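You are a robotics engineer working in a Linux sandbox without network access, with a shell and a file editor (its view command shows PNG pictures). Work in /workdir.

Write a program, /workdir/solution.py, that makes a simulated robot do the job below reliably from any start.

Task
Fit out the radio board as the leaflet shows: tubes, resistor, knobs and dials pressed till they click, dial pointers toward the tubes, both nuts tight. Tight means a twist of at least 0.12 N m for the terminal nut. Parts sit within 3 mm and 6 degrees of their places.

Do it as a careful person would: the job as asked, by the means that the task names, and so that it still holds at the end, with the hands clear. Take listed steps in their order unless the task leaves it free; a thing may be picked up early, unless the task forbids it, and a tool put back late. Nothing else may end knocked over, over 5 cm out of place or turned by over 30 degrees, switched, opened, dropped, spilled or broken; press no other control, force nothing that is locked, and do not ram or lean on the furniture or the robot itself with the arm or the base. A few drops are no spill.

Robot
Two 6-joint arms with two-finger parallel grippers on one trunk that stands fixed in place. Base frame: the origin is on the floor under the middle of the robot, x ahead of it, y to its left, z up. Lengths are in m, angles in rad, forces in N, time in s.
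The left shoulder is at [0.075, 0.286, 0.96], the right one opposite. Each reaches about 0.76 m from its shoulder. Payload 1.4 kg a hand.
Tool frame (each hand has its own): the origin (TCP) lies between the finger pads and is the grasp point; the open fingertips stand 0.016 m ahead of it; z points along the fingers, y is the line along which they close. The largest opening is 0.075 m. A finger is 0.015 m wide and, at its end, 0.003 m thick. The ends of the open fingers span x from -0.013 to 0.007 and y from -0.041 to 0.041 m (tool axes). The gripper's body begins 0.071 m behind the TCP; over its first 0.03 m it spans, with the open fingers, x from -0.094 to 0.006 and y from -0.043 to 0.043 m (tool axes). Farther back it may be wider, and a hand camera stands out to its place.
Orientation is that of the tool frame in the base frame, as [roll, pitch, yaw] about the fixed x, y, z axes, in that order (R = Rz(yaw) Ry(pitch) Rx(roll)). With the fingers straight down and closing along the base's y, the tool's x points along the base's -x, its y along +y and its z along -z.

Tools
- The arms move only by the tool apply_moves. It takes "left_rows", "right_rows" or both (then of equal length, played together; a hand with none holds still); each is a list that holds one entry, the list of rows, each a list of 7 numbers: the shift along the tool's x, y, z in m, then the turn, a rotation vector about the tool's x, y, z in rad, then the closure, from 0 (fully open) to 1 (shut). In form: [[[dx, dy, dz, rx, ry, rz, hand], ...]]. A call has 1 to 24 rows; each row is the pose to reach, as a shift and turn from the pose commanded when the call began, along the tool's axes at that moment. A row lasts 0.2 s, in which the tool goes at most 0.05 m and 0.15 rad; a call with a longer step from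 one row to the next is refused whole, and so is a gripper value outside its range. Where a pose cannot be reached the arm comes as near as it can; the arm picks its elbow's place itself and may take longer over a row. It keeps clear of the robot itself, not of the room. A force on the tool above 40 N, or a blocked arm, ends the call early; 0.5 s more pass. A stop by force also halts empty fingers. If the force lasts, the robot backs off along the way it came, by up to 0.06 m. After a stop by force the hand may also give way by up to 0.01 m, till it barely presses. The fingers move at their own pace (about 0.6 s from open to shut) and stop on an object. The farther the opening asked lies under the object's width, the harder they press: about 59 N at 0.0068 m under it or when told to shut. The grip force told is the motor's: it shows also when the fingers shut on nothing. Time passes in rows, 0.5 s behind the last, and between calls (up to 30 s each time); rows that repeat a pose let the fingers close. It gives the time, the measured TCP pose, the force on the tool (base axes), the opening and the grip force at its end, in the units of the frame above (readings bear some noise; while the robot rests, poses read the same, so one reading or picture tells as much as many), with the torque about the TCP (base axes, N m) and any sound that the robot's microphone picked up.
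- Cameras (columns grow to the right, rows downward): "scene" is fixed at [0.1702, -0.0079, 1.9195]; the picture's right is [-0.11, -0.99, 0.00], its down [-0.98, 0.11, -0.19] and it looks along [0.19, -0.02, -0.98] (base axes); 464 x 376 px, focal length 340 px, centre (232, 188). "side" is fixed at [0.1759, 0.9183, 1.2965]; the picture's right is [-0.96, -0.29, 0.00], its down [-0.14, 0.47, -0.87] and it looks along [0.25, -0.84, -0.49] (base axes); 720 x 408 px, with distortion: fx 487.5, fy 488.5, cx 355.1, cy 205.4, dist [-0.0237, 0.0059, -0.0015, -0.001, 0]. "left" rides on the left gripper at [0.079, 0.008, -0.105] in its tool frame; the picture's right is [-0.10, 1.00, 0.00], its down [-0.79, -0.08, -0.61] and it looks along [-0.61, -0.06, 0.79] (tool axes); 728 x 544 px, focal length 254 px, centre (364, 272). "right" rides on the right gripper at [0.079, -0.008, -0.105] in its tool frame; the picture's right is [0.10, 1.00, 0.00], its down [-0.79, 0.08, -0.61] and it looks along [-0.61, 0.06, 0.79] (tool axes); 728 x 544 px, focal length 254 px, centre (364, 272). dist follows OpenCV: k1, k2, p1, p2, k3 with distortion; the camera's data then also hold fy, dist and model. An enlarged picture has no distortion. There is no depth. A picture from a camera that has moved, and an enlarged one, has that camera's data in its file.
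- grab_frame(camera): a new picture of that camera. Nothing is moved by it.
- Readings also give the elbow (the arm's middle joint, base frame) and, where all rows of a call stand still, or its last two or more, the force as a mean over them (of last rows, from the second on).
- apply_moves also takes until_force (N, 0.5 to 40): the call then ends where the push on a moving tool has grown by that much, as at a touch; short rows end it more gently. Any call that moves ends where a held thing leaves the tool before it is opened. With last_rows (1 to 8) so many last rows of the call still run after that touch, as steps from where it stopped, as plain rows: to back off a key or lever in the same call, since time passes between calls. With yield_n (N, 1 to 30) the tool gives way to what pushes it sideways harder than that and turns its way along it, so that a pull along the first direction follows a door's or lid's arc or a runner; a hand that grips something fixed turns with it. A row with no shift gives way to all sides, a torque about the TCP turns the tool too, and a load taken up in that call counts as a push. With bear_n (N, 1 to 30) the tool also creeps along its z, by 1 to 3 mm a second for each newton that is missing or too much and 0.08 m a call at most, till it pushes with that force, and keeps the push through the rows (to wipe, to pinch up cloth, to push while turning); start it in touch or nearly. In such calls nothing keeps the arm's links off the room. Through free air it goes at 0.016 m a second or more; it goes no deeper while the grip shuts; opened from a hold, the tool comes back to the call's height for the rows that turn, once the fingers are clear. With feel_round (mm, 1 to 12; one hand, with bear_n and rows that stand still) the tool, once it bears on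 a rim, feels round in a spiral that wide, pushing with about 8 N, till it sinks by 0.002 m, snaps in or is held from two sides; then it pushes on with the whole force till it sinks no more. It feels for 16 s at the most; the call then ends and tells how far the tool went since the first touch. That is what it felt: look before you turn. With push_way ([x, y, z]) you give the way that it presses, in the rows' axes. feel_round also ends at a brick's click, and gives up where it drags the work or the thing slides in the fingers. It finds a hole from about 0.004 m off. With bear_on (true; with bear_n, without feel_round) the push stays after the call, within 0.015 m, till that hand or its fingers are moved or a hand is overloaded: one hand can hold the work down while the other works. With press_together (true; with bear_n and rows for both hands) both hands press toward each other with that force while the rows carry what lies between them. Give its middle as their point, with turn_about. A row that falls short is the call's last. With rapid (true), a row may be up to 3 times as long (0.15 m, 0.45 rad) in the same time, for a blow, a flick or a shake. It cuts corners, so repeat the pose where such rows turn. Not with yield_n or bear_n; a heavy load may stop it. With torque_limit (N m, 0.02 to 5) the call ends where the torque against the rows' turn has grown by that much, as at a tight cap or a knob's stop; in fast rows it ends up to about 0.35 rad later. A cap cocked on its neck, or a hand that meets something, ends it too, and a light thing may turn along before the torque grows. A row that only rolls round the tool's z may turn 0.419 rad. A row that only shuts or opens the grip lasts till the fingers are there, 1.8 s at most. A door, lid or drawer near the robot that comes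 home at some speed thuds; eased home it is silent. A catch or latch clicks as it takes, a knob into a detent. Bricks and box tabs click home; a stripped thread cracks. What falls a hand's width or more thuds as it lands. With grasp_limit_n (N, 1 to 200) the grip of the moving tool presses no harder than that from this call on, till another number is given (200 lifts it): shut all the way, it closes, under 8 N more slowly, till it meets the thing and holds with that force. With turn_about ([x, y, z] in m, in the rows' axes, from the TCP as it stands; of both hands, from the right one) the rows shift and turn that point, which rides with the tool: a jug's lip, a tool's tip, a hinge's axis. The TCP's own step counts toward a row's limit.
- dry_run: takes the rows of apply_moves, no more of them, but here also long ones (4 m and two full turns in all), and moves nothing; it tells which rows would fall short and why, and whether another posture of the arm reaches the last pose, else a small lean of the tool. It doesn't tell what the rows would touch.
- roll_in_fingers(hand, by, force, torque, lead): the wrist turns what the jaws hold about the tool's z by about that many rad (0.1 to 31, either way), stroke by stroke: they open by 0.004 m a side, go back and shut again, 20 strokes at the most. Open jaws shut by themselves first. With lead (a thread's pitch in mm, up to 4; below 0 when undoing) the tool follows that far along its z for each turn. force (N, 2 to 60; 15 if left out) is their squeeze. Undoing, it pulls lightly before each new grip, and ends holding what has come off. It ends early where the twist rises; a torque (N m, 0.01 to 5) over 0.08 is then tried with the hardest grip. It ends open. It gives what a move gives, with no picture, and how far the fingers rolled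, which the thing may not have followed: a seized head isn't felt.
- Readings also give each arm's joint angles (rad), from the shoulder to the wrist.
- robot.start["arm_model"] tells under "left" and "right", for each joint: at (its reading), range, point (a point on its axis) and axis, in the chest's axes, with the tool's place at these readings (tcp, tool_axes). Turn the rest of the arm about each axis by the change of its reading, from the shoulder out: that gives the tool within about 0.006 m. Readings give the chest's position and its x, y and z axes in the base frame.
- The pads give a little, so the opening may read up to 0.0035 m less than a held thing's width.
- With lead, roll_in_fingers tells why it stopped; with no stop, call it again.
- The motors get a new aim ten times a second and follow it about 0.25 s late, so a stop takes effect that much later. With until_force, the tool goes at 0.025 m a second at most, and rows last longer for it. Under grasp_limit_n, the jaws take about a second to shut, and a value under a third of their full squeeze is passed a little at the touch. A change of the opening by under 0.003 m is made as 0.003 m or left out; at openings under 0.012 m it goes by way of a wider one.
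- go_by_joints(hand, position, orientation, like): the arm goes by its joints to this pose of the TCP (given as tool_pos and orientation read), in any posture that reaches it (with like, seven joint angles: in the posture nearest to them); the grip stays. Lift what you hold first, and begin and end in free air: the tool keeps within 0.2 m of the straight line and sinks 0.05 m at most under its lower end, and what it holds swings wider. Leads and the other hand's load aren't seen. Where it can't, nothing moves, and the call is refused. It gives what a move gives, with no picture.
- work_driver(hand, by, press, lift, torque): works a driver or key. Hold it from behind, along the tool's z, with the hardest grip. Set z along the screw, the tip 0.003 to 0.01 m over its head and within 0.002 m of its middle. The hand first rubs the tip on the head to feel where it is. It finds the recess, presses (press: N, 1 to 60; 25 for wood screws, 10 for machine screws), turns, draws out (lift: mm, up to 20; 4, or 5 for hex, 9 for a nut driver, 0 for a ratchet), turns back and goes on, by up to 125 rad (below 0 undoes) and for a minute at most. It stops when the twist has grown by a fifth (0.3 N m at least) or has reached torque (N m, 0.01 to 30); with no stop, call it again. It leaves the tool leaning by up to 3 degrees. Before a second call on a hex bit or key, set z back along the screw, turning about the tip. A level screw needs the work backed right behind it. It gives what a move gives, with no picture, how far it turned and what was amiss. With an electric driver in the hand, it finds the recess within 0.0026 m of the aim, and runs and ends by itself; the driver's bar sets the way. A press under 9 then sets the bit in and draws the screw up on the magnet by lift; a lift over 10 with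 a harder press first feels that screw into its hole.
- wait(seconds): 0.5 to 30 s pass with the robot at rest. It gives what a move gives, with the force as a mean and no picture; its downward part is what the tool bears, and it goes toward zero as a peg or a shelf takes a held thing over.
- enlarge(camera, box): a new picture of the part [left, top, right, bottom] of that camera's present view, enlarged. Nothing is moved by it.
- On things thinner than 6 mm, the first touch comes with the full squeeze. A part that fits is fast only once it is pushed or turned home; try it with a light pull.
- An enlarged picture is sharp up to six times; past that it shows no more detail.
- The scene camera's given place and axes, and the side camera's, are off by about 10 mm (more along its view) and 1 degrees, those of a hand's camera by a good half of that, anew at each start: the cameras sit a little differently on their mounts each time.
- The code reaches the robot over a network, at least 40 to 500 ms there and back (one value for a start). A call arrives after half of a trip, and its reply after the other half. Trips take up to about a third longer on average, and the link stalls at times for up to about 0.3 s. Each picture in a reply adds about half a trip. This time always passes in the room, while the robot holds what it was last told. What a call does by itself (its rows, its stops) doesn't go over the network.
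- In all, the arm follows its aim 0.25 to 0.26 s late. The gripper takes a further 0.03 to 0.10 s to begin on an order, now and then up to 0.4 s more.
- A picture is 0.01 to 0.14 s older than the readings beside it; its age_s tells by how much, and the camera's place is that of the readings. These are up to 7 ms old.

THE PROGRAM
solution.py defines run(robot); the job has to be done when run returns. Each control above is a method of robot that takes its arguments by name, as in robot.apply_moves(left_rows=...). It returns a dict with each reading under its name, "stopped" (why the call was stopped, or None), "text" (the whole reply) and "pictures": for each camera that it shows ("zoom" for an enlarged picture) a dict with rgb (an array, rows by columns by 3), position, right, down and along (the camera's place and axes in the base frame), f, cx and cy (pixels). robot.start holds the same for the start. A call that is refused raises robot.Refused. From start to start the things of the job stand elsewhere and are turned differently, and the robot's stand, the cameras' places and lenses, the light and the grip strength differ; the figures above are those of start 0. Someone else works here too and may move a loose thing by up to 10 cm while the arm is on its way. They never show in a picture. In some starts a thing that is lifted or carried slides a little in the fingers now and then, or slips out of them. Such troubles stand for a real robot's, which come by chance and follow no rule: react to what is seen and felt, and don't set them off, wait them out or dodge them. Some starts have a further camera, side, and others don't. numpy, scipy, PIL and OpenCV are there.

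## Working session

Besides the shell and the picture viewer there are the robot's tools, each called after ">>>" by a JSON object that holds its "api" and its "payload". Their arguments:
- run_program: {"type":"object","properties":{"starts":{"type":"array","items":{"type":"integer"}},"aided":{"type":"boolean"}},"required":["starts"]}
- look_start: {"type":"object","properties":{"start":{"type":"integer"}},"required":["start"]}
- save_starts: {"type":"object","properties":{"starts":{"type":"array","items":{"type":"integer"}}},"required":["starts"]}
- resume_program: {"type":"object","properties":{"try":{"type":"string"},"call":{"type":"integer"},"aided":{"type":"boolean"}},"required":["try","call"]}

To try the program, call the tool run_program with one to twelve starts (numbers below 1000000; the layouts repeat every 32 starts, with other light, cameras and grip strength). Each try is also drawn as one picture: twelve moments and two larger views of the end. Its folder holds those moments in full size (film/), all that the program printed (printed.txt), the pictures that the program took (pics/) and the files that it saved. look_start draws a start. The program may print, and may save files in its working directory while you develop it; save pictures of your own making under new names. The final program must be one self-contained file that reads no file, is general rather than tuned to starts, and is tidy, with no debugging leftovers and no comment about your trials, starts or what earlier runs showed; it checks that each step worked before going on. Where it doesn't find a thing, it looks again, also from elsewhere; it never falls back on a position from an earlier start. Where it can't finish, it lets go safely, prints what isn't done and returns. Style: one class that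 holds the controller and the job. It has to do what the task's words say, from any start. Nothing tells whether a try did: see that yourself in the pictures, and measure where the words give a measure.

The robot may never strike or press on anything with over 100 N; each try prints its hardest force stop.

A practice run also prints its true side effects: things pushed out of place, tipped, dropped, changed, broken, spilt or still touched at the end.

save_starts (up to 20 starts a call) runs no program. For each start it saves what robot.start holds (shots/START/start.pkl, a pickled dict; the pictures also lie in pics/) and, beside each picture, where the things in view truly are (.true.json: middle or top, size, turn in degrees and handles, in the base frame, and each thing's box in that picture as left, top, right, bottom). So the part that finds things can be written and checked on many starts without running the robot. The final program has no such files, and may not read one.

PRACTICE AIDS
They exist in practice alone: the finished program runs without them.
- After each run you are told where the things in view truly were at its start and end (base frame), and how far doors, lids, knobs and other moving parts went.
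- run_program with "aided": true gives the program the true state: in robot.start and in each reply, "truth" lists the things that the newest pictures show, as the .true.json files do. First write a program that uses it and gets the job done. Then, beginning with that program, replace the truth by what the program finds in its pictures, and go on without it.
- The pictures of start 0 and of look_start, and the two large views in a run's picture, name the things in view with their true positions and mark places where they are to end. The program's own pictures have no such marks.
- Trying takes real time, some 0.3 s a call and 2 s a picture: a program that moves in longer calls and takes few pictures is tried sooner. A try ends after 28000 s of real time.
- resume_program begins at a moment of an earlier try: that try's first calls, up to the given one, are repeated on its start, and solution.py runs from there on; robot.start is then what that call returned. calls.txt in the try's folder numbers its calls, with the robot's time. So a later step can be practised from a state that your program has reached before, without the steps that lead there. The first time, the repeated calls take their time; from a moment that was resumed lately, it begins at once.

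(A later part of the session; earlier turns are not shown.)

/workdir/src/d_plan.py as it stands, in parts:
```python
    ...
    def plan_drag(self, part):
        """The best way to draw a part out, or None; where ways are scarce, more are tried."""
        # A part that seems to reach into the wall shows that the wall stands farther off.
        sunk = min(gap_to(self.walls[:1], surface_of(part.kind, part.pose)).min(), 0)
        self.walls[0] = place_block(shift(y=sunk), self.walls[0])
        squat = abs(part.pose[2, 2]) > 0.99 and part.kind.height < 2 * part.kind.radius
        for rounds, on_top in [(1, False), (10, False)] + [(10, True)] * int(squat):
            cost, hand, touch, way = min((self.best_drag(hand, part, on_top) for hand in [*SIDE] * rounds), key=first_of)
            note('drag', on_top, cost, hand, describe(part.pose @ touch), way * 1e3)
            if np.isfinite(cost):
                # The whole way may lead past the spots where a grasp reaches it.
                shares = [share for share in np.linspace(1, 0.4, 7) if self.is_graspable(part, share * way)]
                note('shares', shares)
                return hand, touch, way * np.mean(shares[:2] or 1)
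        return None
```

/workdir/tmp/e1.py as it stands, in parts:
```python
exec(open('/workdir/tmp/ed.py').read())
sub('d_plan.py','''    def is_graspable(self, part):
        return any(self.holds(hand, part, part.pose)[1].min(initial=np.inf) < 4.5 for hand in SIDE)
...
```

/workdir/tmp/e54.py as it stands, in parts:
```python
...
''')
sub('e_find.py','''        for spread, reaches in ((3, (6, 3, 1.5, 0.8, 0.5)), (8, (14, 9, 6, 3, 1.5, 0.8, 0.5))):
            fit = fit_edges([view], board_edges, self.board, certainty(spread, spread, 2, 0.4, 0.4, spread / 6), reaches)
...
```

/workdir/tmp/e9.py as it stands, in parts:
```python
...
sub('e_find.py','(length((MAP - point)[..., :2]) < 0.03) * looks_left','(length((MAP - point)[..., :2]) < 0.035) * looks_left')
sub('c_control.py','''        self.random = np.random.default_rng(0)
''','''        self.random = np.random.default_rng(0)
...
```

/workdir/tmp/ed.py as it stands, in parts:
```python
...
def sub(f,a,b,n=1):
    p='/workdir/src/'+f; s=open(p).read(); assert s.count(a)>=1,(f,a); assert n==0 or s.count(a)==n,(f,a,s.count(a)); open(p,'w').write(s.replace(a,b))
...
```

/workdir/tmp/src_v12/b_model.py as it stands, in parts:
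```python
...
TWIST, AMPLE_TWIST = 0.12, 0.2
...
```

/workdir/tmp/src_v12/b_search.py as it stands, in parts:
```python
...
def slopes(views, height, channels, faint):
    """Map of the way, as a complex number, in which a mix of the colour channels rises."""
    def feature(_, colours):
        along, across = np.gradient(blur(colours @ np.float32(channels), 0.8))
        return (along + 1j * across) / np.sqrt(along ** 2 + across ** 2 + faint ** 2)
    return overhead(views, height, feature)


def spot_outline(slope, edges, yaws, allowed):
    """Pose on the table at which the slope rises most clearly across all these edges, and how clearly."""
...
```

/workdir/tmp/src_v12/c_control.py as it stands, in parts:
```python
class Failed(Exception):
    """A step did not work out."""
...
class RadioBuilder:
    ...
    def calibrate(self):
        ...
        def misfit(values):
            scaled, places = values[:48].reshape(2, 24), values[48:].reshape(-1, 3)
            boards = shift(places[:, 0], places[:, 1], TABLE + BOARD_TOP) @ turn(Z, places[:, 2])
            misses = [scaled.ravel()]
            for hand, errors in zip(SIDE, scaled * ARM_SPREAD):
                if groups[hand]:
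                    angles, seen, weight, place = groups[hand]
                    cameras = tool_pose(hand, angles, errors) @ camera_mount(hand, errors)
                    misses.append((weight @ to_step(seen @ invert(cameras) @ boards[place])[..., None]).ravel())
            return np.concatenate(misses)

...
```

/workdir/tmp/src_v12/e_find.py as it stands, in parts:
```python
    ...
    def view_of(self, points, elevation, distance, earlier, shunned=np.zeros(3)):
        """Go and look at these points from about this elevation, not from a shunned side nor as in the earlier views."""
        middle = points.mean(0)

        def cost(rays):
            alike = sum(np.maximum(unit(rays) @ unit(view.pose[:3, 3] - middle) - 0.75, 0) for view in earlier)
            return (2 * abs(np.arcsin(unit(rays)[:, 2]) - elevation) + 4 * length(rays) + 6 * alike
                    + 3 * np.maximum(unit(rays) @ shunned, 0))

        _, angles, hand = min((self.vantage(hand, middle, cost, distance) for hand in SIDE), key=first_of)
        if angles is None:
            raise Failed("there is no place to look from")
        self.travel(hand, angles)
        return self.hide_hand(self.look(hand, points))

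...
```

```bash
cd /workdir && cat src/b_model.py | sed -n '330,610p'
```

```text
def peg(x, y, radius, top, bottom=0):
    return block(shift(x * MM, y * MM), 0, 0, bottom * MM, top * MM, radius * MM)


CLIP_BLOCKS = [block(shift((CLIPS[0] + x) * MM, (CLIPS[1] + y) * MM), 2.9 * MM, half * MM, 0, top * MM)
               for x in (-17, 17) for y, half, top in ((-6.8, 1.4, 13.2), (6.8, 1.4, 13.2), (0, 8, 7.5))]
BOARD_BLOCKS = ([block(shift(), 0.19, 0.1, -BOARD_TOP, 0)] + CLIP_BLOCKS
                + [peg(x, y, 20, 20) for x, y in SOCKETS] + [peg(x, y, 21.5, 10) for x, y in COIL_PLACES]
                + [peg(x, y, 3, 14.5) for x, y in SHAFTS] + [peg(x, y, 3, 18.6) for x, y in POSTS]
                + [peg(x, y, 9, 7.5) for x, y in POSTS])


# The parts. Their frames lie in the middle of their feet, z along their axes.
def kind(name, solid, bands, grip, looks, rests, tilts, extras=(), marks=np.zeros((0, 9)), period=0.0):
    """A kind of part, covered by bands and held by its grip band; each is radius, bottom and top in mm.

    Rests are the poses in which it is laid out. Tilts (degrees) are all at which it stays on a level top,
    each with how far off it may be let go. Extras are further solids with their x in mm.
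    The period is the turn after which it looks the same.
    """
    balls = [(0, 0, height, radius) for radius, bottom, top in bands for height in
             np.linspace(bottom + min(radius, top - bottom) / 2, top - min(radius, top - bottom) / 2, 3)]
    return SimpleNamespace(name=name, solid=solid, extras=extras, marks=marks, period=period, grip=np.array(grip) * MM,
                           looks=looks, rests=rests, tilts=np.array(list(tilts.items())) * DEG,
                           blocks=[peg(0, 0, radius, top, bottom) for radius, bottom, top in bands],
                           balls=np.array(balls) * MM, height=bands[-1][2] * MM, radius=max(bands)[0] * MM)


def lying(middle, radius, tilt=90):
    """Rest pose of a part on its side, this far along its axis over the origin."""
    return shift(z=radius * MM) @ turn(Y, tilt * DEG) @ shift(z=-middle * MM)


def laid(kind_of_part, tilt):
    """Pose of a part that touches a level top at this tilt, with its middle over the origin."""
    tilt = np.asarray(tilt, float)
    radius, height = np.vstack([kind_of_part.solid.nodes] + [solid.nodes + (abs(x) * MM, 0)
                                                             for solid, x in kind_of_part.extras]).T
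    lowest = (height * np.cos(tilt)[..., None] - radius * abs(np.sin(tilt))[..., None]).min(-1)
    return shift(-kind_of_part.height / 2 * np.sin(tilt), 0, -lowest) @ turn(Y, tilt)


UPRIGHT, IN_RACK, ANY_GREY = shift(), shift(z=5 * MM), "dark grey pale"


def tube(name, colour, tints):
    return kind(name, turned((14.3, 0, BLACK), (15, 0.8, BLACK), (15, 25, BLACK), (14.2, 25, colour), (19.1, 55, colour),
                             (19.1, 71, colour), (12.5, 84.5, colour), (6, 88.7, colour), (0, 90, colour)),
                [(15, 0, 30), (19.2, 30, 90)], (19.1, 55, 71),
                [(8, "dark grey"), (18, "dark grey"), (40, tints), (58, tints), (76, tints)],
                [lying(45, 18.2, 86), UPRIGHT, IN_RACK], {86: 0, 0: 0})


def coil(name, colour):
    return kind(name, turned((14.8, 8.5, BLACK), (14.8, 14.7, colour), (15.3, 15.3, colour), (15.3, 48.6, colour),
                             (14.8, 49.1, BLACK), (14.8, 54.8, BLACK), (13.4, 56.2, BLACK), (11.8, 56.2, colour),
                             (0, 56.2, colour)),
                [(10, 0, 9), (15, 9, 56)], (15, 20, 54), [(along, name.split()[0]) for along in (23, 32, 41)],
                [UPRIGHT, lying(32, 15)], {90: 0, 0: 0, 180: 0}, [(PIN, -8), (PIN, 8)], period=np.pi)


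PIN = turned((1.35, 0, SHINY), (2, 1.1, SHINY), (2, 8.5, SHINY))
DIAL_MARKS = np.vstack([
    outline_edges([(0, 13, 24.3), (-4.7, -7.2, 24.3), (4.7, -7.2, 24.3)], np.subtract(BLACK, WHITE), 10),
    outline_edges([(0.6, 16, 6.8), (0.6, 23, 3.4), (-0.6, 23, 3.4), (-0.6, 16, 6.8)], np.subtract(BLACK, WHITE))])
# The kinds that are easiest to tell come first.
KINDS = {k.name: k for k in (
    coil("green coil", GREEN), coil("red coil", RED), coil("blue coil", BLUE), tube("amber tube", AMBER, "amber"),
    kind("can", turned((0, 0, BLACK), (22.5, 0, COPPER), (24.5, 0, COPPER), (24.3, 63.5, COPPER), (23.7, 65.3, COPPER),
                       (22, 66, COPPER), (0, 66, COPPER)), [(24.5, 0, 66)], (24.5, 15, 63),
         [(8, "copper"), (30, "copper amber"), (60, "copper amber pale grey")], [UPRIGHT], {0: 15, 90: 15, 180: 0}),
    kind("dial", turned((24, 0, BLACK), (24, 2.5, BLACK), (14.7, 7, BLACK), (14.7, 21.5, BLACK), (14, 23.3, BLACK),
                        (12.2, 24, BLACK), (0, 24, BLACK)), [(24, 0, 4), (19, 0, 6), (14.7, 6, 24)], (15, 8, 22),
         [(9, "dark grey")], [UPRIGHT], {0: 48, 116: 12, 180: 0}, marks=DIAL_MARKS, period=2 * np.pi),
    tube("silvered tube", SHINY, ANY_GREY),
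    kind("knob", turned((0, 0, BLACK), (3.2, 0, CREAM), (12.45, 0, CREAM), (12.4, 17, CREAM), (11.4, 18.8, CREAM),
                        (9.7, 19.5, CREAM), (0, 19.5, CREAM)), [(12.5, 0, 19.5)], (12.5, 2, 17.5),
         [(9, "pale grey"), (17, "pale grey")], [UPRIGHT], {0: 32, 90: 22, 180: 0}),
    kind("nut", turned((0, 0, BLACK), (3.3, 0, BRASS), (7.8, 0, BRASS), (7.8, 4.5, BRASS), (11.3, 4.5, BRASS),
                       (11.3, 12, BRASS), (10.6, 13, BRASS), (3.3, 13, BLACK), (0, 13, BLACK)), [(11.5, 0, 13)],
         (11.4, 4.5, 13), [(9, "yellow amber pale grey")], [UPRIGHT], {0: 25, 90: 20, 180: 0}),
    kind("resistor", turned((5, 0, SHINY), (5, 7.2, YELLOW), (5, 36.8, SHINY), (5, 44, SHINY), (0, 44, SHINY)),
         [(5, 0, 44)], (5, 10, 34), [(3, ANY_GREY), (12, "yellow"), (22, "yellow"), (32, "yellow"), (41, ANY_GREY)],
         [lying(22, 5)], {90: 0}))}


def telling_edges(kind_of_part, eye):
    """Visible edges that tell how a part is spun about its axis; marks seen at a grazing angle do not."""
    marks = kind_of_part.marks[unit(eye - kind_of_part.marks[:, :3])[:, 2] > 0.22]
    edges = np.vstack([marks] + [carry_edges(shift(x * MM), solid_edges(
        solid, eye - (x * MM, 0, 0), np.array(SHINY), 0.75 * MM)) for solid, x in kind_of_part.extras])
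    return edges[~is_hidden(kind_of_part.solid, edges[:, :3], eye)]


def part_edges(kind_of_part, eye):
    return np.vstack([solid_edges(kind_of_part.solid, eye, np.array(SHINY), 1.5 * MM), telling_edges(kind_of_part, eye)])


def find_spin(view, kind_of_part, pose):
    """By how much the spin at which a part's pins or marks show best beats any other, and the pose so spun."""
    spins = np.arange(-kind_of_part.period / 2, kind_of_part.period / 2, 3 * DEG)
    scores = np.zeros(len(spins))
    for k, spun in enumerate(pose @ turn(Z, spins)):
        found = find_edges(view, telling_edges(kind_of_part, eye_in(view, spun)), spun, 0.6 * MM)
        near = np.exp(-0.5 * (found[:, 7:10] / (2 * found[:, 6:7])) ** 2)
        scores[k] = ((found[:, 10:] * near).max(1) - 0.2).sum()
    best = scores.argmax()
    apart = wrap(spins - spins[best], kind_of_part.period)
    weights = np.maximum(scores - 0.7 * scores[best], 0) * (abs(apart) < 10 * DEG)
    return (scores[best] - max(scores[abs(apart) > 25 * DEG].max(), 0),
            pose @ turn(Z, spins[best] + weights @ apart / (weights.sum() + 1e-9)))


END_FOR_END = shift(z=65 * MM) @ turn(X, np.pi)


def is_reversed(view, coil_kind, pose):
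    """Tells whether a coil shows the other end than this pose has it: its top is coloured, its foot is all black."""
    eye, hue = eye_in(view, pose), np.log(coil_kind.solid.colours[-1]) - np.log(coil_kind.solid.colours[-1]).mean()
    top = eye[2] > 32 * MM
    radius, angle = grid((3, 13.3), np.arange(16) * np.pi / 8)
    face = np.c_[radius * np.cos(angle), radius * np.sin(angle), np.full_like(angle, 56 if top else 9)] * MM
    middle, rim = np.log(sample(view.image, project(view, carry(pose, face)).reshape(2, -1, 2)) + 1e-3) @ hue / (hue @ hue)
    tinted = np.median(middle) - np.percentile(rim, 25)
    return abs(unit(eye - face.mean(0))[2]) > 0.25 and (tinted < 0.12 if top else tinted > 0.42)


# The flat face of a finger: rows (a, b, c) of a x + b z < c.
PAD = np.array([(1, 0, 5 * MM), (0, 1, 15 * MM), (0, -1, 8 * MM), (-1, 0, 12 * MM), (-0.65, 0.76, 15.5 * MM)])


def to_grasps(kind_of_part, values):
    """Tool poses in a part's frame that close across its axis, and how much of its grip band lies on the pads.

    Values run from 0 to 1: the height in the band, the heading, the lean and the place on the pad.
    """
    _, bottom, top = kind_of_part.grip
    height, heading, lean, x, z = np.moveaxis(values, -1, 0)
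    grasps = (shift(z=bottom + height * (top - bottom)) @ pointing(2 * np.pi * heading, 5.4 * lean - 2.7)
              @ shift((6 - 10 * x) * MM, 0, (4 - 18 * z) * MM))
    band = carry(invert(grasps), np.linspace((0, 0, bottom), (0, 0, top), 24))
    return grasps, (band[..., ::2] @ PAD[:, :2].T < PAD[:, 2]).all(-1).mean(-1) * (top - bottom)


def surface_of(kind_of_part, pose):
    radius, height = np.repeat(kind_of_part.solid.nodes, 36, 0).T
    angle = np.arange(len(radius)) * 10 * DEG
    return carry(pose, np.c_[radius * np.cos(angle), radius * np.sin(angle), height])


def to_touches(kind_of_part, pose, headings, leans, rolls, on_top):
    """Tool poses that lay the shut fingertips on a part, and the way that their touching side faces.

    They lie with a flat side on its far edge, or else with their ends on its top.
    """
    tools = pointing(headings, leans, rolls)
    across = np.c_[np.cos(rolls), -np.sin(rolls), 0 * rolls]
    facing = (tools[:, :3, :3] @ unit(across + abs(across[:, 1:2]) * (0, 0, 0.19))[..., None])[..., 0]
    if on_top:
        touches, spots = middle_of(kind_of_part, pose) + (0, 0, kind_of_part.height / 2), across * (6, 3, 0) + (0, 0, 16)
    else:
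        surface = surface_of(kind_of_part, pose)
        depth = facing @ surface.T
        weights = np.exp((depth.min(1, keepdims=True) - depth) / (0.2 * MM))
        touches = weights @ surface / weights.sum(1, keepdims=True) - 2 * MM * facing
        spots = across * (6, 4, 0) + (0, 0, 11)
    tools[:, :3, 3] = touches - (tools[:, :3, :3] @ spots[..., None])[..., 0] * MM
    return tools, facing


def jaws(kind_of_part, gap):
    """Opening that leaves this gap on each side of a part."""
    return min(2 * (kind_of_part.grip[0] + gap), OPENING)


def corners_of(kind_of_part, pose, margin=0.0):
    reach = kind_of_part.radius + margin
    return carry(pose, np.array(grid((-reach, reach), (-reach, reach), (-margin, kind_of_part.height + margin))).T)


def middle_of(kind_of_part, pose):
    return (pose @ (0, 0, kind_of_part.height / 2, 1))[..., :3]


def blocks_of(kind_of_part, pose):
    return [place_block(pose, item) for item in kind_of_part.blocks]


def square_round(point, half):
    return point + np.array(grid((-half, half), (-half, half), (0,))).T


def fit_part(view, kind_of_part, pose, information, reaches, slack=0.0):
    fit = fit_edges([view], lambda eye: part_edges(kind_of_part, eye), pose, information, reaches, slack)
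    fit.pose = settle_spin(kind_of_part, fit.pose, pose)
    return fit


def reframe(information, pose):
    """Information about moves in an outer frame, restated for moves of a frame at this pose in it."""
    rotation = pose[:3, :3]
    change = np.block([[rotation, np.cross(pose[:3, 3], rotation.T).T], [np.zeros((3, 3)), rotation]])
    return change.T @ information @ change


def resting(kind_of_part, pose, across, up, tilt, yaw):
    """Prior for a part on a level top, from spreads (mm, degrees) about its middle in the room's axes."""
    return reframe(certainty(across, across, up, tilt, tilt, yaw), shift(*-middle_of(kind_of_part, pose)) @ pose)


def block_points(item):
    """Points whose hull is a round obstacle."""
    inverse, half, radius = item
    angle, z = grid(np.arange(12) * np.pi / 6, (-half[2], half[2]))
    return carry(invert(inverse), np.c_[radius * np.cos(angle), radius * np.sin(angle), z])


def settle_spin(kind_of_part, pose, like):
    """The same pose, with a round part spun about its axis to be most like another."""
    return pose if kind_of_part.period else pose @ turn(Z, -heading_of(invert(like) @ pose))


def place(name, x, y, z, entry, snaps=False, guided=True, sunk=2, above=0, pose=shift()):
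    """Where a part belongs (mm); it meets its mount so much higher, and may have to start from farther above.

    It is sunk some way into the mount by sight. From there on most mounts guide their part:
    they bite below one height and have caught it for sure below another.
    """
    bite, catch = (0.9, 4.4) if KINDS[name].extras else (1.3, max(2.5, 0.32 * entry))
    return SimpleNamespace(kind=KINDS[name], seat=shift(x * MM, y * MM, z * MM) @ pose, entry=entry * MM, snaps=snaps,
                           guided=guided, lowered=(entry - sunk) * MM, headroom=(max(entry, above) + 12) * MM,
                           biting=(entry - bite) * MM, caught=(entry - catch) * MM)


ON_ITS_SIDE = turn(Y, np.pi / 2) @ shift(z=-KINDS["resistor"].height / 2)
PLACES = ([place("silvered tube", *SOCKETS[k], 5.7, 14, snaps=True) for k in (0, 1, 2, 4)]
          + [place("amber tube", *SOCKETS[3], 5.7, 14, snaps=True)]
          + [place(colour + " coil", *spot, 1.2, 8.9) for colour, spot in zip(("green", "red", "blue"), COIL_PLACES)]
          + [place("can", *COIL_PLACES[k], 0, 9.7, sunk=10, above=57) for k in (0, 2)]
          + [place("resistor", *CLIPS, 12.5, 5, snaps=True, guided=False, pose=ON_ITS_SIDE)]
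          + [place("nut", *spot, 13.2, 5.4) for spot in POSTS]
          + [place(name, *spot, 3.8, 10.6, snaps=True) for name, spot in zip(("knob", "knob", "dial", "dial"), SHAFTS)])
THREAD, PITCH, NOTCHES = 6 * MM, 1 * MM, 48
TWIST, AMPLE_TWIST = 0.12, 0.2
GAP, BACK_OFF, HOVER, LIFT = 6 * MM, 45 * MM, 6 * MM, 30 * MM
# Where a mount may truly lie from where it is seen, along and across the line of sight, and how likely that is.
AIMS = np.array(grid(np.linspace(-3, 3, 13), np.linspace(-1.5, 1.5, 7), (0,))).T * MM
CHANCES = np.exp(-0.5 * length(AIMS / (1.6 * MM, 0.7 * MM, 1)) ** 2)
# Spins that are tried in turn where a coil's pins only bite.
SPINS = np.array([0, 5, -5, 9, -9, 2, 13, -13]) * DEG
# Pushes that follow each other until a part clicks; those from the sides free one that jams.
PUSHES = ((0, 0, -13), (0, 0, -19), (0, 0, -25), (4, 0, -25), (0, 4, -25), (-4, 0, -25), (0, -4, -25), (0, 0, -31))
# The hands can work on places that lie between these distances ahead; the board slides under about this push.
NEAREST, FARTHEST, BOARD_DRAG = 0.25, 0.615, 12.0
TRUNK = ([block(shift(-0.1, 0), 0.268, 0.5, 0.82, 0.893), block(shift(-0.1, 0), 0.24, 0.5, 0, 0.893)]
         + [block(shift(0.06, y), 0, 0, 0, 1.04, 0.064) for y in (-0.3, 0.3)])
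# Tool places (x, y to the arm's side, heading, lean) that overlook the table's middle and all of it.
BOARD_OUTLOOKS = ((0.36, 0.08, -0.2, 0.12), (0.45, 0.06, -0.45, 0.4), (0.45, 0.16, -0.3, 0.3), (0.28, 0.14, -0.3, 0),
                  (0.42, 0, -0.5, 0.25), (0.3, 0, -0.3, 0.12), (0.38, 0.14, -0.6, 0.12), (0.3, 0.22, 0, 0))
OUTLOOKS = ((0.28, 0.14, -0.3, 0), (0.45, 0.06, -0.45, 0.4), (0.53, 0.26, -0.1, 0.42), (0.48, 0.32, 0.7, 0.3),
            (0.45, 0.3, 0, 0.15), (0.33, 0.33, 0.9, 0.05), (0.3, 0.3, 0.1, -0.1))
WIDE = (110, 0, 618, 380)


def outlook_pose(hand, x, y, heading, lean):
    return shift(x, y * SIDE[hand], 0.98) @ pointing(heading * SIDE[hand], lean)


def centred(grasp):
    """The grasp once the fingers have drawn the part's axis into the plane between them."""
    held = invert(grasp)
    axis, foot = held[:3, 2], held[:3, 3]
    level = unit(axis * (1, 0, 1))
    middle = foot - axis * (foot @ axis)
    return invert(shift(*middle * (1, 0, 1)) @ to_pose(np.r_[0, 0, 0, np.cross(axis, level)]) @ shift(*-middle) @ held)
```

```bash
cd /workdir && cat src/b_search.py
```

```text
# Searching the table. Tints are differences from the wood in brightness, red over green and blue over green.
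TINT = np.float32([(0.12, 0.12, 0.12), (1, -1, 0), (0, -1, 1)])
TINTS = {"dark": (-0.16, -0.08, 0.1), "grey": (0, -0.09, 0.11), "pale": (0.1, -0.08, 0.06),
         "green": (-0.07, -0.42, -0.13), "red": (-0.09, 0.45, 0.04), "blue": (-0.05, -0.24, 0.38),
         "copper": (-0.12, 0.32, -0.4), "amber": (0.02, 0.12, -0.26), "yellow": (0, -0.02, -0.25)}
WARMTH = {"amber tube": (0.42, 2), "silvered tube": (-1, 0.3)}
GLASS = np.array(grid(np.linspace(-10, 10, 5), np.linspace(-10, 10, 5), np.linspace(45, 75, 7))).T * MM
RACKS = ((125, 195, 14), (52, 185, 10), (36, 56, 12))
AROUND = np.array([turn(Z, 2.4 * k) @ shift(6.5 * MM * k ** 0.5) @ turn(Z, np.pi * k + 0.3 * (k % 3 - 1) - 2.4 * k)
                   for k in range(1, 13)])
SHAKES = shift(*np.array([(0, 1, -1, 0, 0), (0, 0, 0, 1, -1)]) * 8 * MM)
LEAFLET = turn(Y, 30 * DEG) @ shift(0.2), 0.2, 0.212, 0, 0.3


def overhead(views, height, feature):
    """Mean over the views of a feature of their colours, mapped at a height over the table."""
    total, weights = 0, 0.3
    for view in views:
        pixels = map_pixels(view, TABLE + height)
        nearness = np.float32(0.4 / length(MAP - view.pose[:3, 3])) ** 3
        weight = nearness * (cv2.erode(sample(view.clear, pixels), np.ones((5, 5))) == 255)
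        total = total + weight * feature(view, np.log(sample(blur(view.image, 0.7), pixels) + 1e-3))
        weights = weights + weight
    return total / weights


def slopes(views, height, channels, faint):
    """Map of the way, as a complex number, in which a mix of the colour channels rises."""
    def feature(_, colours):
        along, across = np.gradient(blur(colours @ np.float32(channels), 0.8))
        return (along + 1j * across) / np.sqrt(along ** 2 + across ** 2 + faint ** 2)
    return overhead(views, height, feature)


def spot_outline(slope, edges, yaws, allowed):
    """Pose on the table at which the slope rises most clearly across all these edges, and how clearly."""
    inward = 1j * (edges[:, 3] + 1j * edges[:, 4])

    def terms_at(yaw):
        rises = {way: (slope * np.complex64(np.exp(-1j * yaw) / way)).real for way in set(inward)}
        return [(rises[way], *edge[:2]) for way, edge in zip(inward, edges)]
    return match(terms_at, np.multiply(yaws, DEG), allowed, 1)[0]


def spot_furniture(views, board):
    """Obstacles for the wall and the leaflet, those for the racks, and a map of the table's top."""
    def straight(span):
        return outline_edges([(0, span / 2, 0), (0, -span / 2, 0)], SHINY, 40)[:40]

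    ground, raised = (slopes(views, height, (0, 0.5, 0.5), 0.02) for height in (0, 0.01))
    square = np.arange(-3, 3.1, 0.5)
    _, front = spot_outline(ground, straight(1000), square, (abs(MAP_Y - 0.07) < CELL) & (MAP_X < board[0, 3]))
    _, wall = spot_outline(slopes(views, 0, (-1, 0, 1), 0.01), straight(450), square - 90,
                           (abs(MAP_X - 0.6) < CELL) & (MAP_Y < -0.4))
    _, leaflet = spot_outline(ground, straight(420), range(-25, 25), MAP_X > board[0, 3] + 0.1)
    blocks = [block(wall @ shift(0.495), 0.5, 1, 0, 1), block(leaflet @ LEAFLET[0], *LEAFLET[1:])]
    table = (carry(invert(front), MAP)[..., 0] > 0) & (MAP_X < 0.83)
    for width, span, height in RACKS:
        free = table & (room_on_map(blocks + [place_block(board, BOARD_BLOCKS[0])]) > 0.4 * width * MM)
        corners = np.array([(1, 1, 0), (-1, 1, 0), (-1, -1, 0), (1, -1, 0)]) * (width / 2, span / 2, 0)
        clarity, rack = spot_outline(raised, outline_edges(corners, SHINY, 6), range(-90, 90, 3), free)
        if clarity > 0.5:
            blocks.append(block(rack, width / 2 * MM, span / 2 * MM, 0, height * MM))
    return blocks[:2], blocks[2:], table


def gap_to(blocks, points):
    """Distance from points to these obstacles alone, up to 0.05."""
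    return distance_to([place_block(shift(z=0.05), item) for item in blocks], points + (0, 0, 0.05))


def room_round(kind_of_part, poses, blocks):
    """Gap between a part at these poses and the nearest obstacle."""
    return (gap_to(blocks, carry(poses, kind_of_part.balls[:, :3])) - kind_of_part.balls[:, 3]).min(-1)


def room_on_map(blocks):
    return gap_to(blocks, MAP + (0, 0, 5 * MM))


def wood_map(view, table, blocks):
    """The tint of the bare table around each cell in this view, and its usual tint."""
    spots = MAP[::2, ::2]
    pixels = project(view, spots)
    bare = table[::2, ::2] & (sample(view.clear, pixels) == 255)
    for share in (0.01, 0.05, 0.15, 0.4):
        bare &= distance_to(blocks, spots + share * (view.pose[:3, 3] - spots)) > 0
    tints = np.log(sample(view.image, pixels) + 1e-3) @ TINT.T
    # A chequer fills the rest: it leaves a median alone.
    chequer = 255 * (np.indices(bare.shape).sum(0) % 2)[..., None]
    coded = np.where(bare[..., None], np.clip(tints * 250 + 128, 0, 255), chequer).astype(np.uint8)
    median = np.float32(cv2.medianBlur(coded, 25))
    known = np.float32((median % 255 > 0).all(-1)) + 1e-6
    wood = (blur(median * known[..., None], 2) / blur(known, 2)[..., None] - 127.5) / 250
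    return cv2.resize(wood, MAP_X.shape[::-1]), np.median(tints[bare], 0) if bare.any() else 0.0


def tint_maps(views, height):
    """For each tint, a map of how much the views agree that it is there at this height."""
    known = np.float32(list(TINTS.values()))

    def feature(view, colours):
        tints = colours @ TINT.T - view.wood
        # Glare pales the wood, and with it the difference in hue between wood and part.
        paled = (view.usual - view.wood) * np.float32((0, 1, 1))
        along = (tints @ known.T + (tints * paled).sum(-1, keepdims=True)) / np.sqrt(
            (known ** 2).sum(1) + 2 * paled @ known.T + (paled ** 2).sum(-1, keepdims=True) + 1e-6)
        alike = np.maximum(along, 0) / np.sqrt((tints ** 2).sum(-1, keepdims=True) + 0.035 ** 2)
        too_blue = np.clip((tints[..., 2:] - known[:, 2]) / 0.06 - 1.2, 0, 1) * (known[:, 2] > 0.05) * (known[:, 2] < 0.2)
        black = np.clip(-tints[..., :1] / 0.08 - 2.3, 0, 1) * (known[:, 0] == known[:, 0].min())
        return np.moveaxis(np.float32(np.maximum(alike ** 8 * (1 - too_blue), black)), -1, 0)
    return dict(zip(TINTS, overhead(views, height, feature)))


def spot_parts(maps, kind_of_part, rest, room, count):
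    """Likely places of a part that rests in this way, judged by its tints alone: scores and poses to try."""
    terms, cells, bare = [], kind_of_part.radius / CELL, np.float32(room > 10 * MM)
    for along, names in kind_of_part.looks:
        x, y, z, _ = rest @ (0, 0, along * MM, 1)
        level = maps[min(maps, key=lambda height: abs(height - z))]
        inside, around = np.minimum(sum(level[name] for name in names.split()), 1), np.minimum(sum(level.values()), 1)
        around = blur(around * bare, 1.8 * cells) / (blur(bare, 1.8 * cells) + 0.05)
        terms.append((blur(inside * bare, 0.45 * cells) - 0.6 * around, x, y))
    yaws = [0.0] if is_upright(rest) else np.arange(0, 360, 10) * DEG
    ends = np.linspace(0, 2 * np.pi, 1 if is_upright(rest) else 8 if kind_of_part.extras else 2, endpoint=False)
    return [(score, pose @ turn(Z, ends) @ rest)
            for score, pose in match(lambda _: terms, yaws, room > 0.6 * kind_of_part.radius, count) if score > 0.02]


def best_views(views, kind_of_part, pose):
    corners = corners_of(kind_of_part, pose)
    return sorted((view for view in views if (sample(view.clear, project(view, corners)[None]) == 255).sum() > 4),
                  key=lambda view: length(eye_in(view, pose)) / view.focal)[:3]


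def off_colour(views, kind_of_part, pose):
    """By how much a tube's glass is too warm or too cold in colour for its kind; their shapes are all alike."""
    views = best_views(views, kind_of_part, pose)
    if not views or kind_of_part.name not in WARMTH:
        return 0.0
    colours = np.hstack([sample(view.image, project(view, carry(pose, GLASS))[None]) for view in views])
    warmth = np.median(np.log(colours + 1e-3) @ (1, 0, -1))
    return min(abs(warmth - np.clip(warmth, *WARMTH[kind_of_part.name])), 0.3)


def check_part(views, kind_of_part, pose):
    """Fit a part's outline in the views that show it best: the share of its edges that were found, and its pose."""
    views, share = best_views(views, kind_of_part, pose), 0.0
    for spread, reaches in ((10, (14, 9, 5, 3)), (5, (8, 4, 2))):
        if views:
            prior = resting(kind_of_part, pose, spread, 0.3, 0.2, 1.5 * spread)
            fits = [fit_edges([view], lambda eye: solid_edges(kind_of_part.solid, eye, np.array(SHINY), 1.5 * MM),
                              pose, prior, reaches, 0.5 * MM) for view in views]
            steps = [to_step(invert(pose) @ settle_spin(kind_of_part, fit.pose, pose)) for fit in fits]
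            shares = np.array([fit.share for fit in fits])
            pose, share = pose @ to_pose(np.average(steps, 0, shares ** 6 + 1e-12)), shares.mean()
        if share < 0.3:
            break
    return share, pose


def search_parts(views, maps, wanted, table, taken, racks, doubt, least):
    """Names and poses of the wanted parts that show with the least merit. Of two on one spot, the clearer is taken."""
    leads, chosen, wanted, taken = [], [], list(wanted), list(taken)

    def is_wanted(name, pose):
        balls = KINDS[name].balls
        return name in wanted and (gap_to(taken, carry(pose, balls[:, :3])) > 0.6 * balls[:, 3]).all()

    def choose(needed):
        for merit, name, _, pose in sorted(leads, key=first_of, reverse=True):
            if merit > needed and is_wanted(name, pose):
                note('chosen', name, merit, middle_of(KINDS[name], pose) * 1e3)
                wanted.remove(name)
                chosen.append((name, pose))
                taken.extend(blocks_of(KINDS[name], pose))

    def judge(name, score, guesses):
        share, pose = max((check_part(views, KINDS[name], guess) for guess in guesses), key=first_of)
        middle = middle_of(KINDS[name], pose)
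        # A hole in a rack looks much like a low, round part.
        against = (doubt.flat[length(MAP - middle).argmin()] + off_colour(views, KINDS[name], pose)
                   + 0.3 * (gap_to(racks, middle) < 0))
        leads.append((share + min(score, 0.3) - against, name, score, pose))
        choose(0.95)

    # Once the clear finds are out of the way, a second round turns up fainter ones.
    for name, kind_of_part in list(KINDS.items()) * (2 if len(wanted) > 1 else 1):
        count = wanted.count(name)
        for rest in kind_of_part.rests * (count > 0):
            for score, guesses in spot_parts(maps, kind_of_part, rest, room_on_map(taken) * table, 4 * count + 14):
                if name in wanted:
                    judge(name, score, guesses)
        choose(0.8)
        # Tints alone can miss a shiny part by its whole width, so the best leads left are tried all round.
        left = [lead for lead in leads if lead[1] == name and is_wanted(name, lead[3])]
        for _, _, score, pose in sorted(left, key=first_of, reverse=True)[:16]:
            middle = shift(*middle_of(kind_of_part, pose))
            if is_wanted(name, pose):
                judge(name, score, middle @ AROUND @ invert(middle) @ pose)
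        choose(0.8)
    note('leads', len(leads), LEADS.append((leads, list(chosen), list(wanted), list(taken))))
    choose(least)
    return chosen


def compare_views(before, after):
    """Images of how much has changed in a fixed view, and of how much of that stands out from the ground now."""
    old, new, near = blur(before.image, 0.7), blur(after.image, 0.7), np.ones((3, 3))
    old = old * np.median(new / old, (0, 1))
    change = length(np.maximum(np.maximum(new - cv2.dilate(old, near), cv2.erode(old, near) - new), 0))
    change = np.minimum(change, 0.15) * np.where(after.clear == 255, np.float32(1), 0.3)
    return change, np.minimum(change, length(new - cv2.medianBlur(np.uint8(new * 250), 31) / np.float32(250)))


def change_on(view, change, part):
    """Mean change over a part's outline."""
    spokes = 0.7 * np.vstack([np.eye(3), -np.eye(3)])
    points = part.kind.balls[:, None, :3] + part.kind.balls[:, None, 3:] * spokes
    return sample(change, project(view, carry(part.pose, points))).mean()


def spot_arrivals(arrivals, kind_of_part):
    """Up to three points, clearest first, at which a map shows something new of about a part's size."""
    size = max(kind_of_part.radius, kind_of_part.height / 2)
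    level, points = blur(arrivals, 0.3 * size / CELL), []
    while level.max() > 0.004 and len(points) < 3:
        points.append(MAP[np.unravel_index(level.argmax(), level.shape)])
        level = level * (length(MAP - points[-1]) > size + 0.025)
    return points


def overlap(kind_of_part, poses, things):
    """How deep the core of a part at these poses lies in other things."""
    core = np.minimum(kind_of_part.balls[:, 3], kind_of_part.height / 4)
    return (core - gap_to(things, carry(poses, kind_of_part.balls[:, :3]))).max(-1)


def find_pose(views, kind_of_part, point, things, racks):
    """Share and pose of a part that lies anyhow near a point: on the table, on other things or against them."""
    def edges_for(eye):
        return solid_edges(kind_of_part.solid, eye, np.array(SHINY), max(kind_of_part.radius / 7, 1.5 * MM))

    def merit(fit):
        return fit.count - 0.4 * fit.sought if overlap(kind_of_part, fit.pose, things) < 3 * MM else -np.inf

    def narrow(poses, *stages):
        fits = []
        for spreads, reaches, kept in stages:
            fits = sorted((fit_edges(views, edges_for, pose, resting(kind_of_part, pose, *spreads), reaches, 0.7 * MM)
                           for pose in poses), key=merit, reverse=True)[:kept]
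            poses = [fit.pose for fit in fits]
        return fits

    def scatter(rests, radius):
        count = 1 + int(4 * (radius / (15 * MM)) ** 2)
        spots = radius * np.sqrt(np.arange(count) / count) * np.exp(2.4j * np.arange(count)) + point[0] + 1j * point[1]
        return [shift(spot.real, spot.imag, TABLE) @ turn(Z, yaw + k) @ rest for k, spot in enumerate(spots) for rest in rests
                for yaw in np.linspace(0, 2 * np.pi, max(1, round(11 * length(rest[:2, 2]))), endpoint=False)]

    def is_borne(pose):
        return room_round(kind_of_part, pose, things + racks) < 4 * MM

    rests = [*laid(kind_of_part, kind_of_part.tilts[:, 0]), *kind_of_part.rests[2:]]
    level = narrow(scatter(rests, 12 * MM + 0.35 * kind_of_part.height),
                   ((10, 0.5, 0.3, 14), (14, 8), 30), ((5, 1, 0.4, 8), (7, 4), 8), ((3, 1, 0.4, 5), (4, 2), 1))
    stacks = [shift(z=np.arange(20) * 3 * MM) @ pose for pose in scatter(laid(kind_of_part, np.arange(0, 181, 30) * DEG), 16 * MM)]
    raised = [stack[np.argmax(overlap(kind_of_part, stack, things + racks) < 0)] for stack in stacks]
    leaning = narrow(filter(is_borne, raised),
                     ((10, 6, 12, 12), (14, 8), 50), ((5, 4, 8, 8), (7, 4), 20), ((3, 3, 5, 5), (4, 2), 10))
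    options = [(merit(fit) + 0.04 * fit.sought, fit) for fit in level] + [(merit(fit), fit) for fit in leaning if is_borne(fit.pose)]
    score, fit = max(options, key=first_of)
    return fit.share * np.isfinite(score), fit.pose
```

```bash
cd /workdir && cat > tmp/e2.py <<'E'
exec(open('/workdir/tmp/ed.py').read())
sub('d_plan.py','np.mean(shares[:2] or 1)','np.mean(shares[:4] or 1)')
sub('e_find.py','''        middle = points.mean(0)

        def cost(rays):''','''        if self.reply["time_s"] > PATIENCE:
            raise Failed("it takes too long")
        middle = points.mean(0)

        def cost(rays):''')
sub('b_model.py','''TWIST, AMPLE_TWIST = 0.12, 0.2
''','''TWIST, AMPLE_TWIST = 0.12, 0.2
# Seconds after which the job is given up.
PATIENCE = 5400
''')
sub('b_search.py','def slopes(views','def slope_map(views')
sub('b_search.py','(slopes(views, height','(slope_map(views, height')
sub('b_search.py','spot_outline(slopes(views','spot_outline(slope_map(views')
sub('c_control.py','angles, seen, weight, place = groups[hand]','angles, seen, weight, index = groups[hand]')
sub('c_control.py','boards[place]','boards[index]')
E
python tmp/e2.py; ./mkfinal.sh; for f in src/*.py; do awk -v f=$f 'length>120 && !/^ *note\(/ {print f":"NR":"length": "$0}' $f; done
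```

```text
unused globals set()
unused methods set()
undefined self attrs set() unread set()
2431 lines; over 120: 29 over 130: [1048, 1052, 1743]
src/b_model.py:84:124: SHAFT = turned((8.3, 0, SHINY), (8.3, 2.6, WHITE), (7.8, 3.3, WHITE), (3, 3.3, BRASS), (3, 12.9, BRASS), (1.7, 14.4, BRASS),
src/b_model.py:86:123: POST = turned((8.9, 0, BLACK), (8.9, 6.5, BLACK), (8, 7.5, BLACK), (2.8, 7.5, BRASS), (2.8, 17, BRASS), (1.9, 18.6, BRASS),
src/b_model.py:164:126:     profile = sample_smoothly(view, middle[:, None] + offsets[..., None] * stride[:, None], max(np.median(step / pixel), 0.7))
src/b_model.py:377:121:     return kind(name, turned((14.3, 0, BLACK), (15, 0.8, BLACK), (15, 25, BLACK), (14.2, 25, colour), (19.1, 55, colour),
src/b_model.py:426:121:     return np.vstack([solid_edges(kind_of_part.solid, eye, np.array(SHINY), 1.5 * MM), telling_edges(kind_of_part, eye)])
src/b_model.py:453:123:     middle, rim = np.log(sample(view.image, project(view, carry(pose, face)).reshape(2, -1, 2)) + 1e-3) @ hue / (hue @ hue)
src/b_model.py:490:121:         touches, spots = middle_of(kind_of_part, pose) + (0, 0, kind_of_part.height / 2), across * (6, 3, 0) + (0, 0, 16)
src/b_search.py:111:122:         too_blue = np.clip((tints[..., 2:] - known[:, 2]) / 0.06 - 1.2, 0, 1) * (known[:, 2] > 0.05) * (known[:, 2] < 0.2)
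src/b_search.py:260:126:         return [shift(spot.real, spot.imag, TABLE) @ turn(Z, yaw + k) @ rest for k, spot in enumerate(spots) for rest in rests
src/b_search.py:269:131:     stacks = [shift(z=np.arange(20) * 3 * MM) @ pose for pose in scatter(laid(kind_of_part, np.arange(0, 181, 30) * DEG), 16 * MM)]
src/b_search.py:273:133:     options = [(merit(fit) + 0.04 * fit.sought, fit) for fit in level] + [(merit(fit), fit) for fit in leaning if is_borne(fit.pose)]
src/c_control.py:61:121:                                                  orientation=Rotation.from_matrix(pose[:3, :3]).as_euler("xyz").tolist())
src/c_control.py:104:125:         self.send(hand, [angles + arm.sense * (FRICTION_LAG - share * RUN_UP) for share in (1, 1, 0.6, 0.35, 0.18, 0.07, 0)])
src/c_control.py:153:121:         seated = [(part, invert(self.board) @ part.pose) for part in self.parts if part.seated and part.pose is not None]
src/d_plan.py:145:121:         costs[alive] += 9 * hidden ** 2 + np.interp(facing, (0.9, 0.97), (0, 80 * kind_of_part.height if fitting else 1))
src/d_plan.py:171:121:             values = self.random.choice(values[alive][good | ~good.any()], 6000) + self.random.normal(size=(6000, 5)) * (
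src/d_plan.py:229:122:         apart = 3 * length(poses[:, None, :3, 2] - poses[:, :3, 2]) + 10 * length(poses[:, None, :3, 3] - poses[:, :3, 3])
src/d_plan.py:281:123:         tools = shift(*sockets.T) @ pointing(draw(0, 2 * np.pi, count), draw(-0.3, 0.7, count)) @ invert(shift(*FINGERTIP))
src/d_plan.py:321:121:             cost, hand, touch, way = min((self.best_drag(hand, part, on_top) for hand in [*SIDE] * rounds), key=first_of)
src/e_find.py:16:121:         """Go and look at these points from about this elevation, not from a shunned side nor as in the earlier views."""
src/e_find.py:33:121:         """Find in these views where the given parts lie, if they show with at least this merit; tells whether all do."""
src/e_find.py:93:130:             views.append(self.view_of(corners_of(kind_of_part, part.pose, 20 * MM), elevation * DEG, (0.16, 0.4), views, shunned))
src/e_find.py:99:122:                 fits = [fit for fit in fits if not any(is_reversed(view, kind_of_part, fit[1]) for view in views)] or fits
src/e_find.py:139:133:                 views.append(self.view_of(square_round(np.r_[point[:2], TABLE + 0.025], reach), elevation * DEG, (0.18, 0.4), views))
src/e_find.py:282:123:             lead, spun = max((find_spin(view, kind_of_part, fit.pose @ shift(z=along * MM)) for along in (0, -0.75, -1.5)),
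src/e_find.py:320:129:             if error is not None and error[2, 3] < highest and length(error[:2, 3]) < 4.5 * MM and error[2, 2] > np.cos(5 * DEG):
src/f_handle.py:116:126:         anyhow = np.vstack([self.bare_places(part, tilt, 60) @ laid(part.kind, tilt) for tilt in np.arange(0, 181, 15) * DEG])
src/g_job.py:41:123:         standing = [part for part in self.parts if part.pose is not None and (part.kind.extras or part.kind.name == "can")]
src/g_job.py:52:126:         off_place = np.inf if part.last_seen is None else length((part.last_seen - (self.board @ part.place.seat)[:3, 3])[:2])
```

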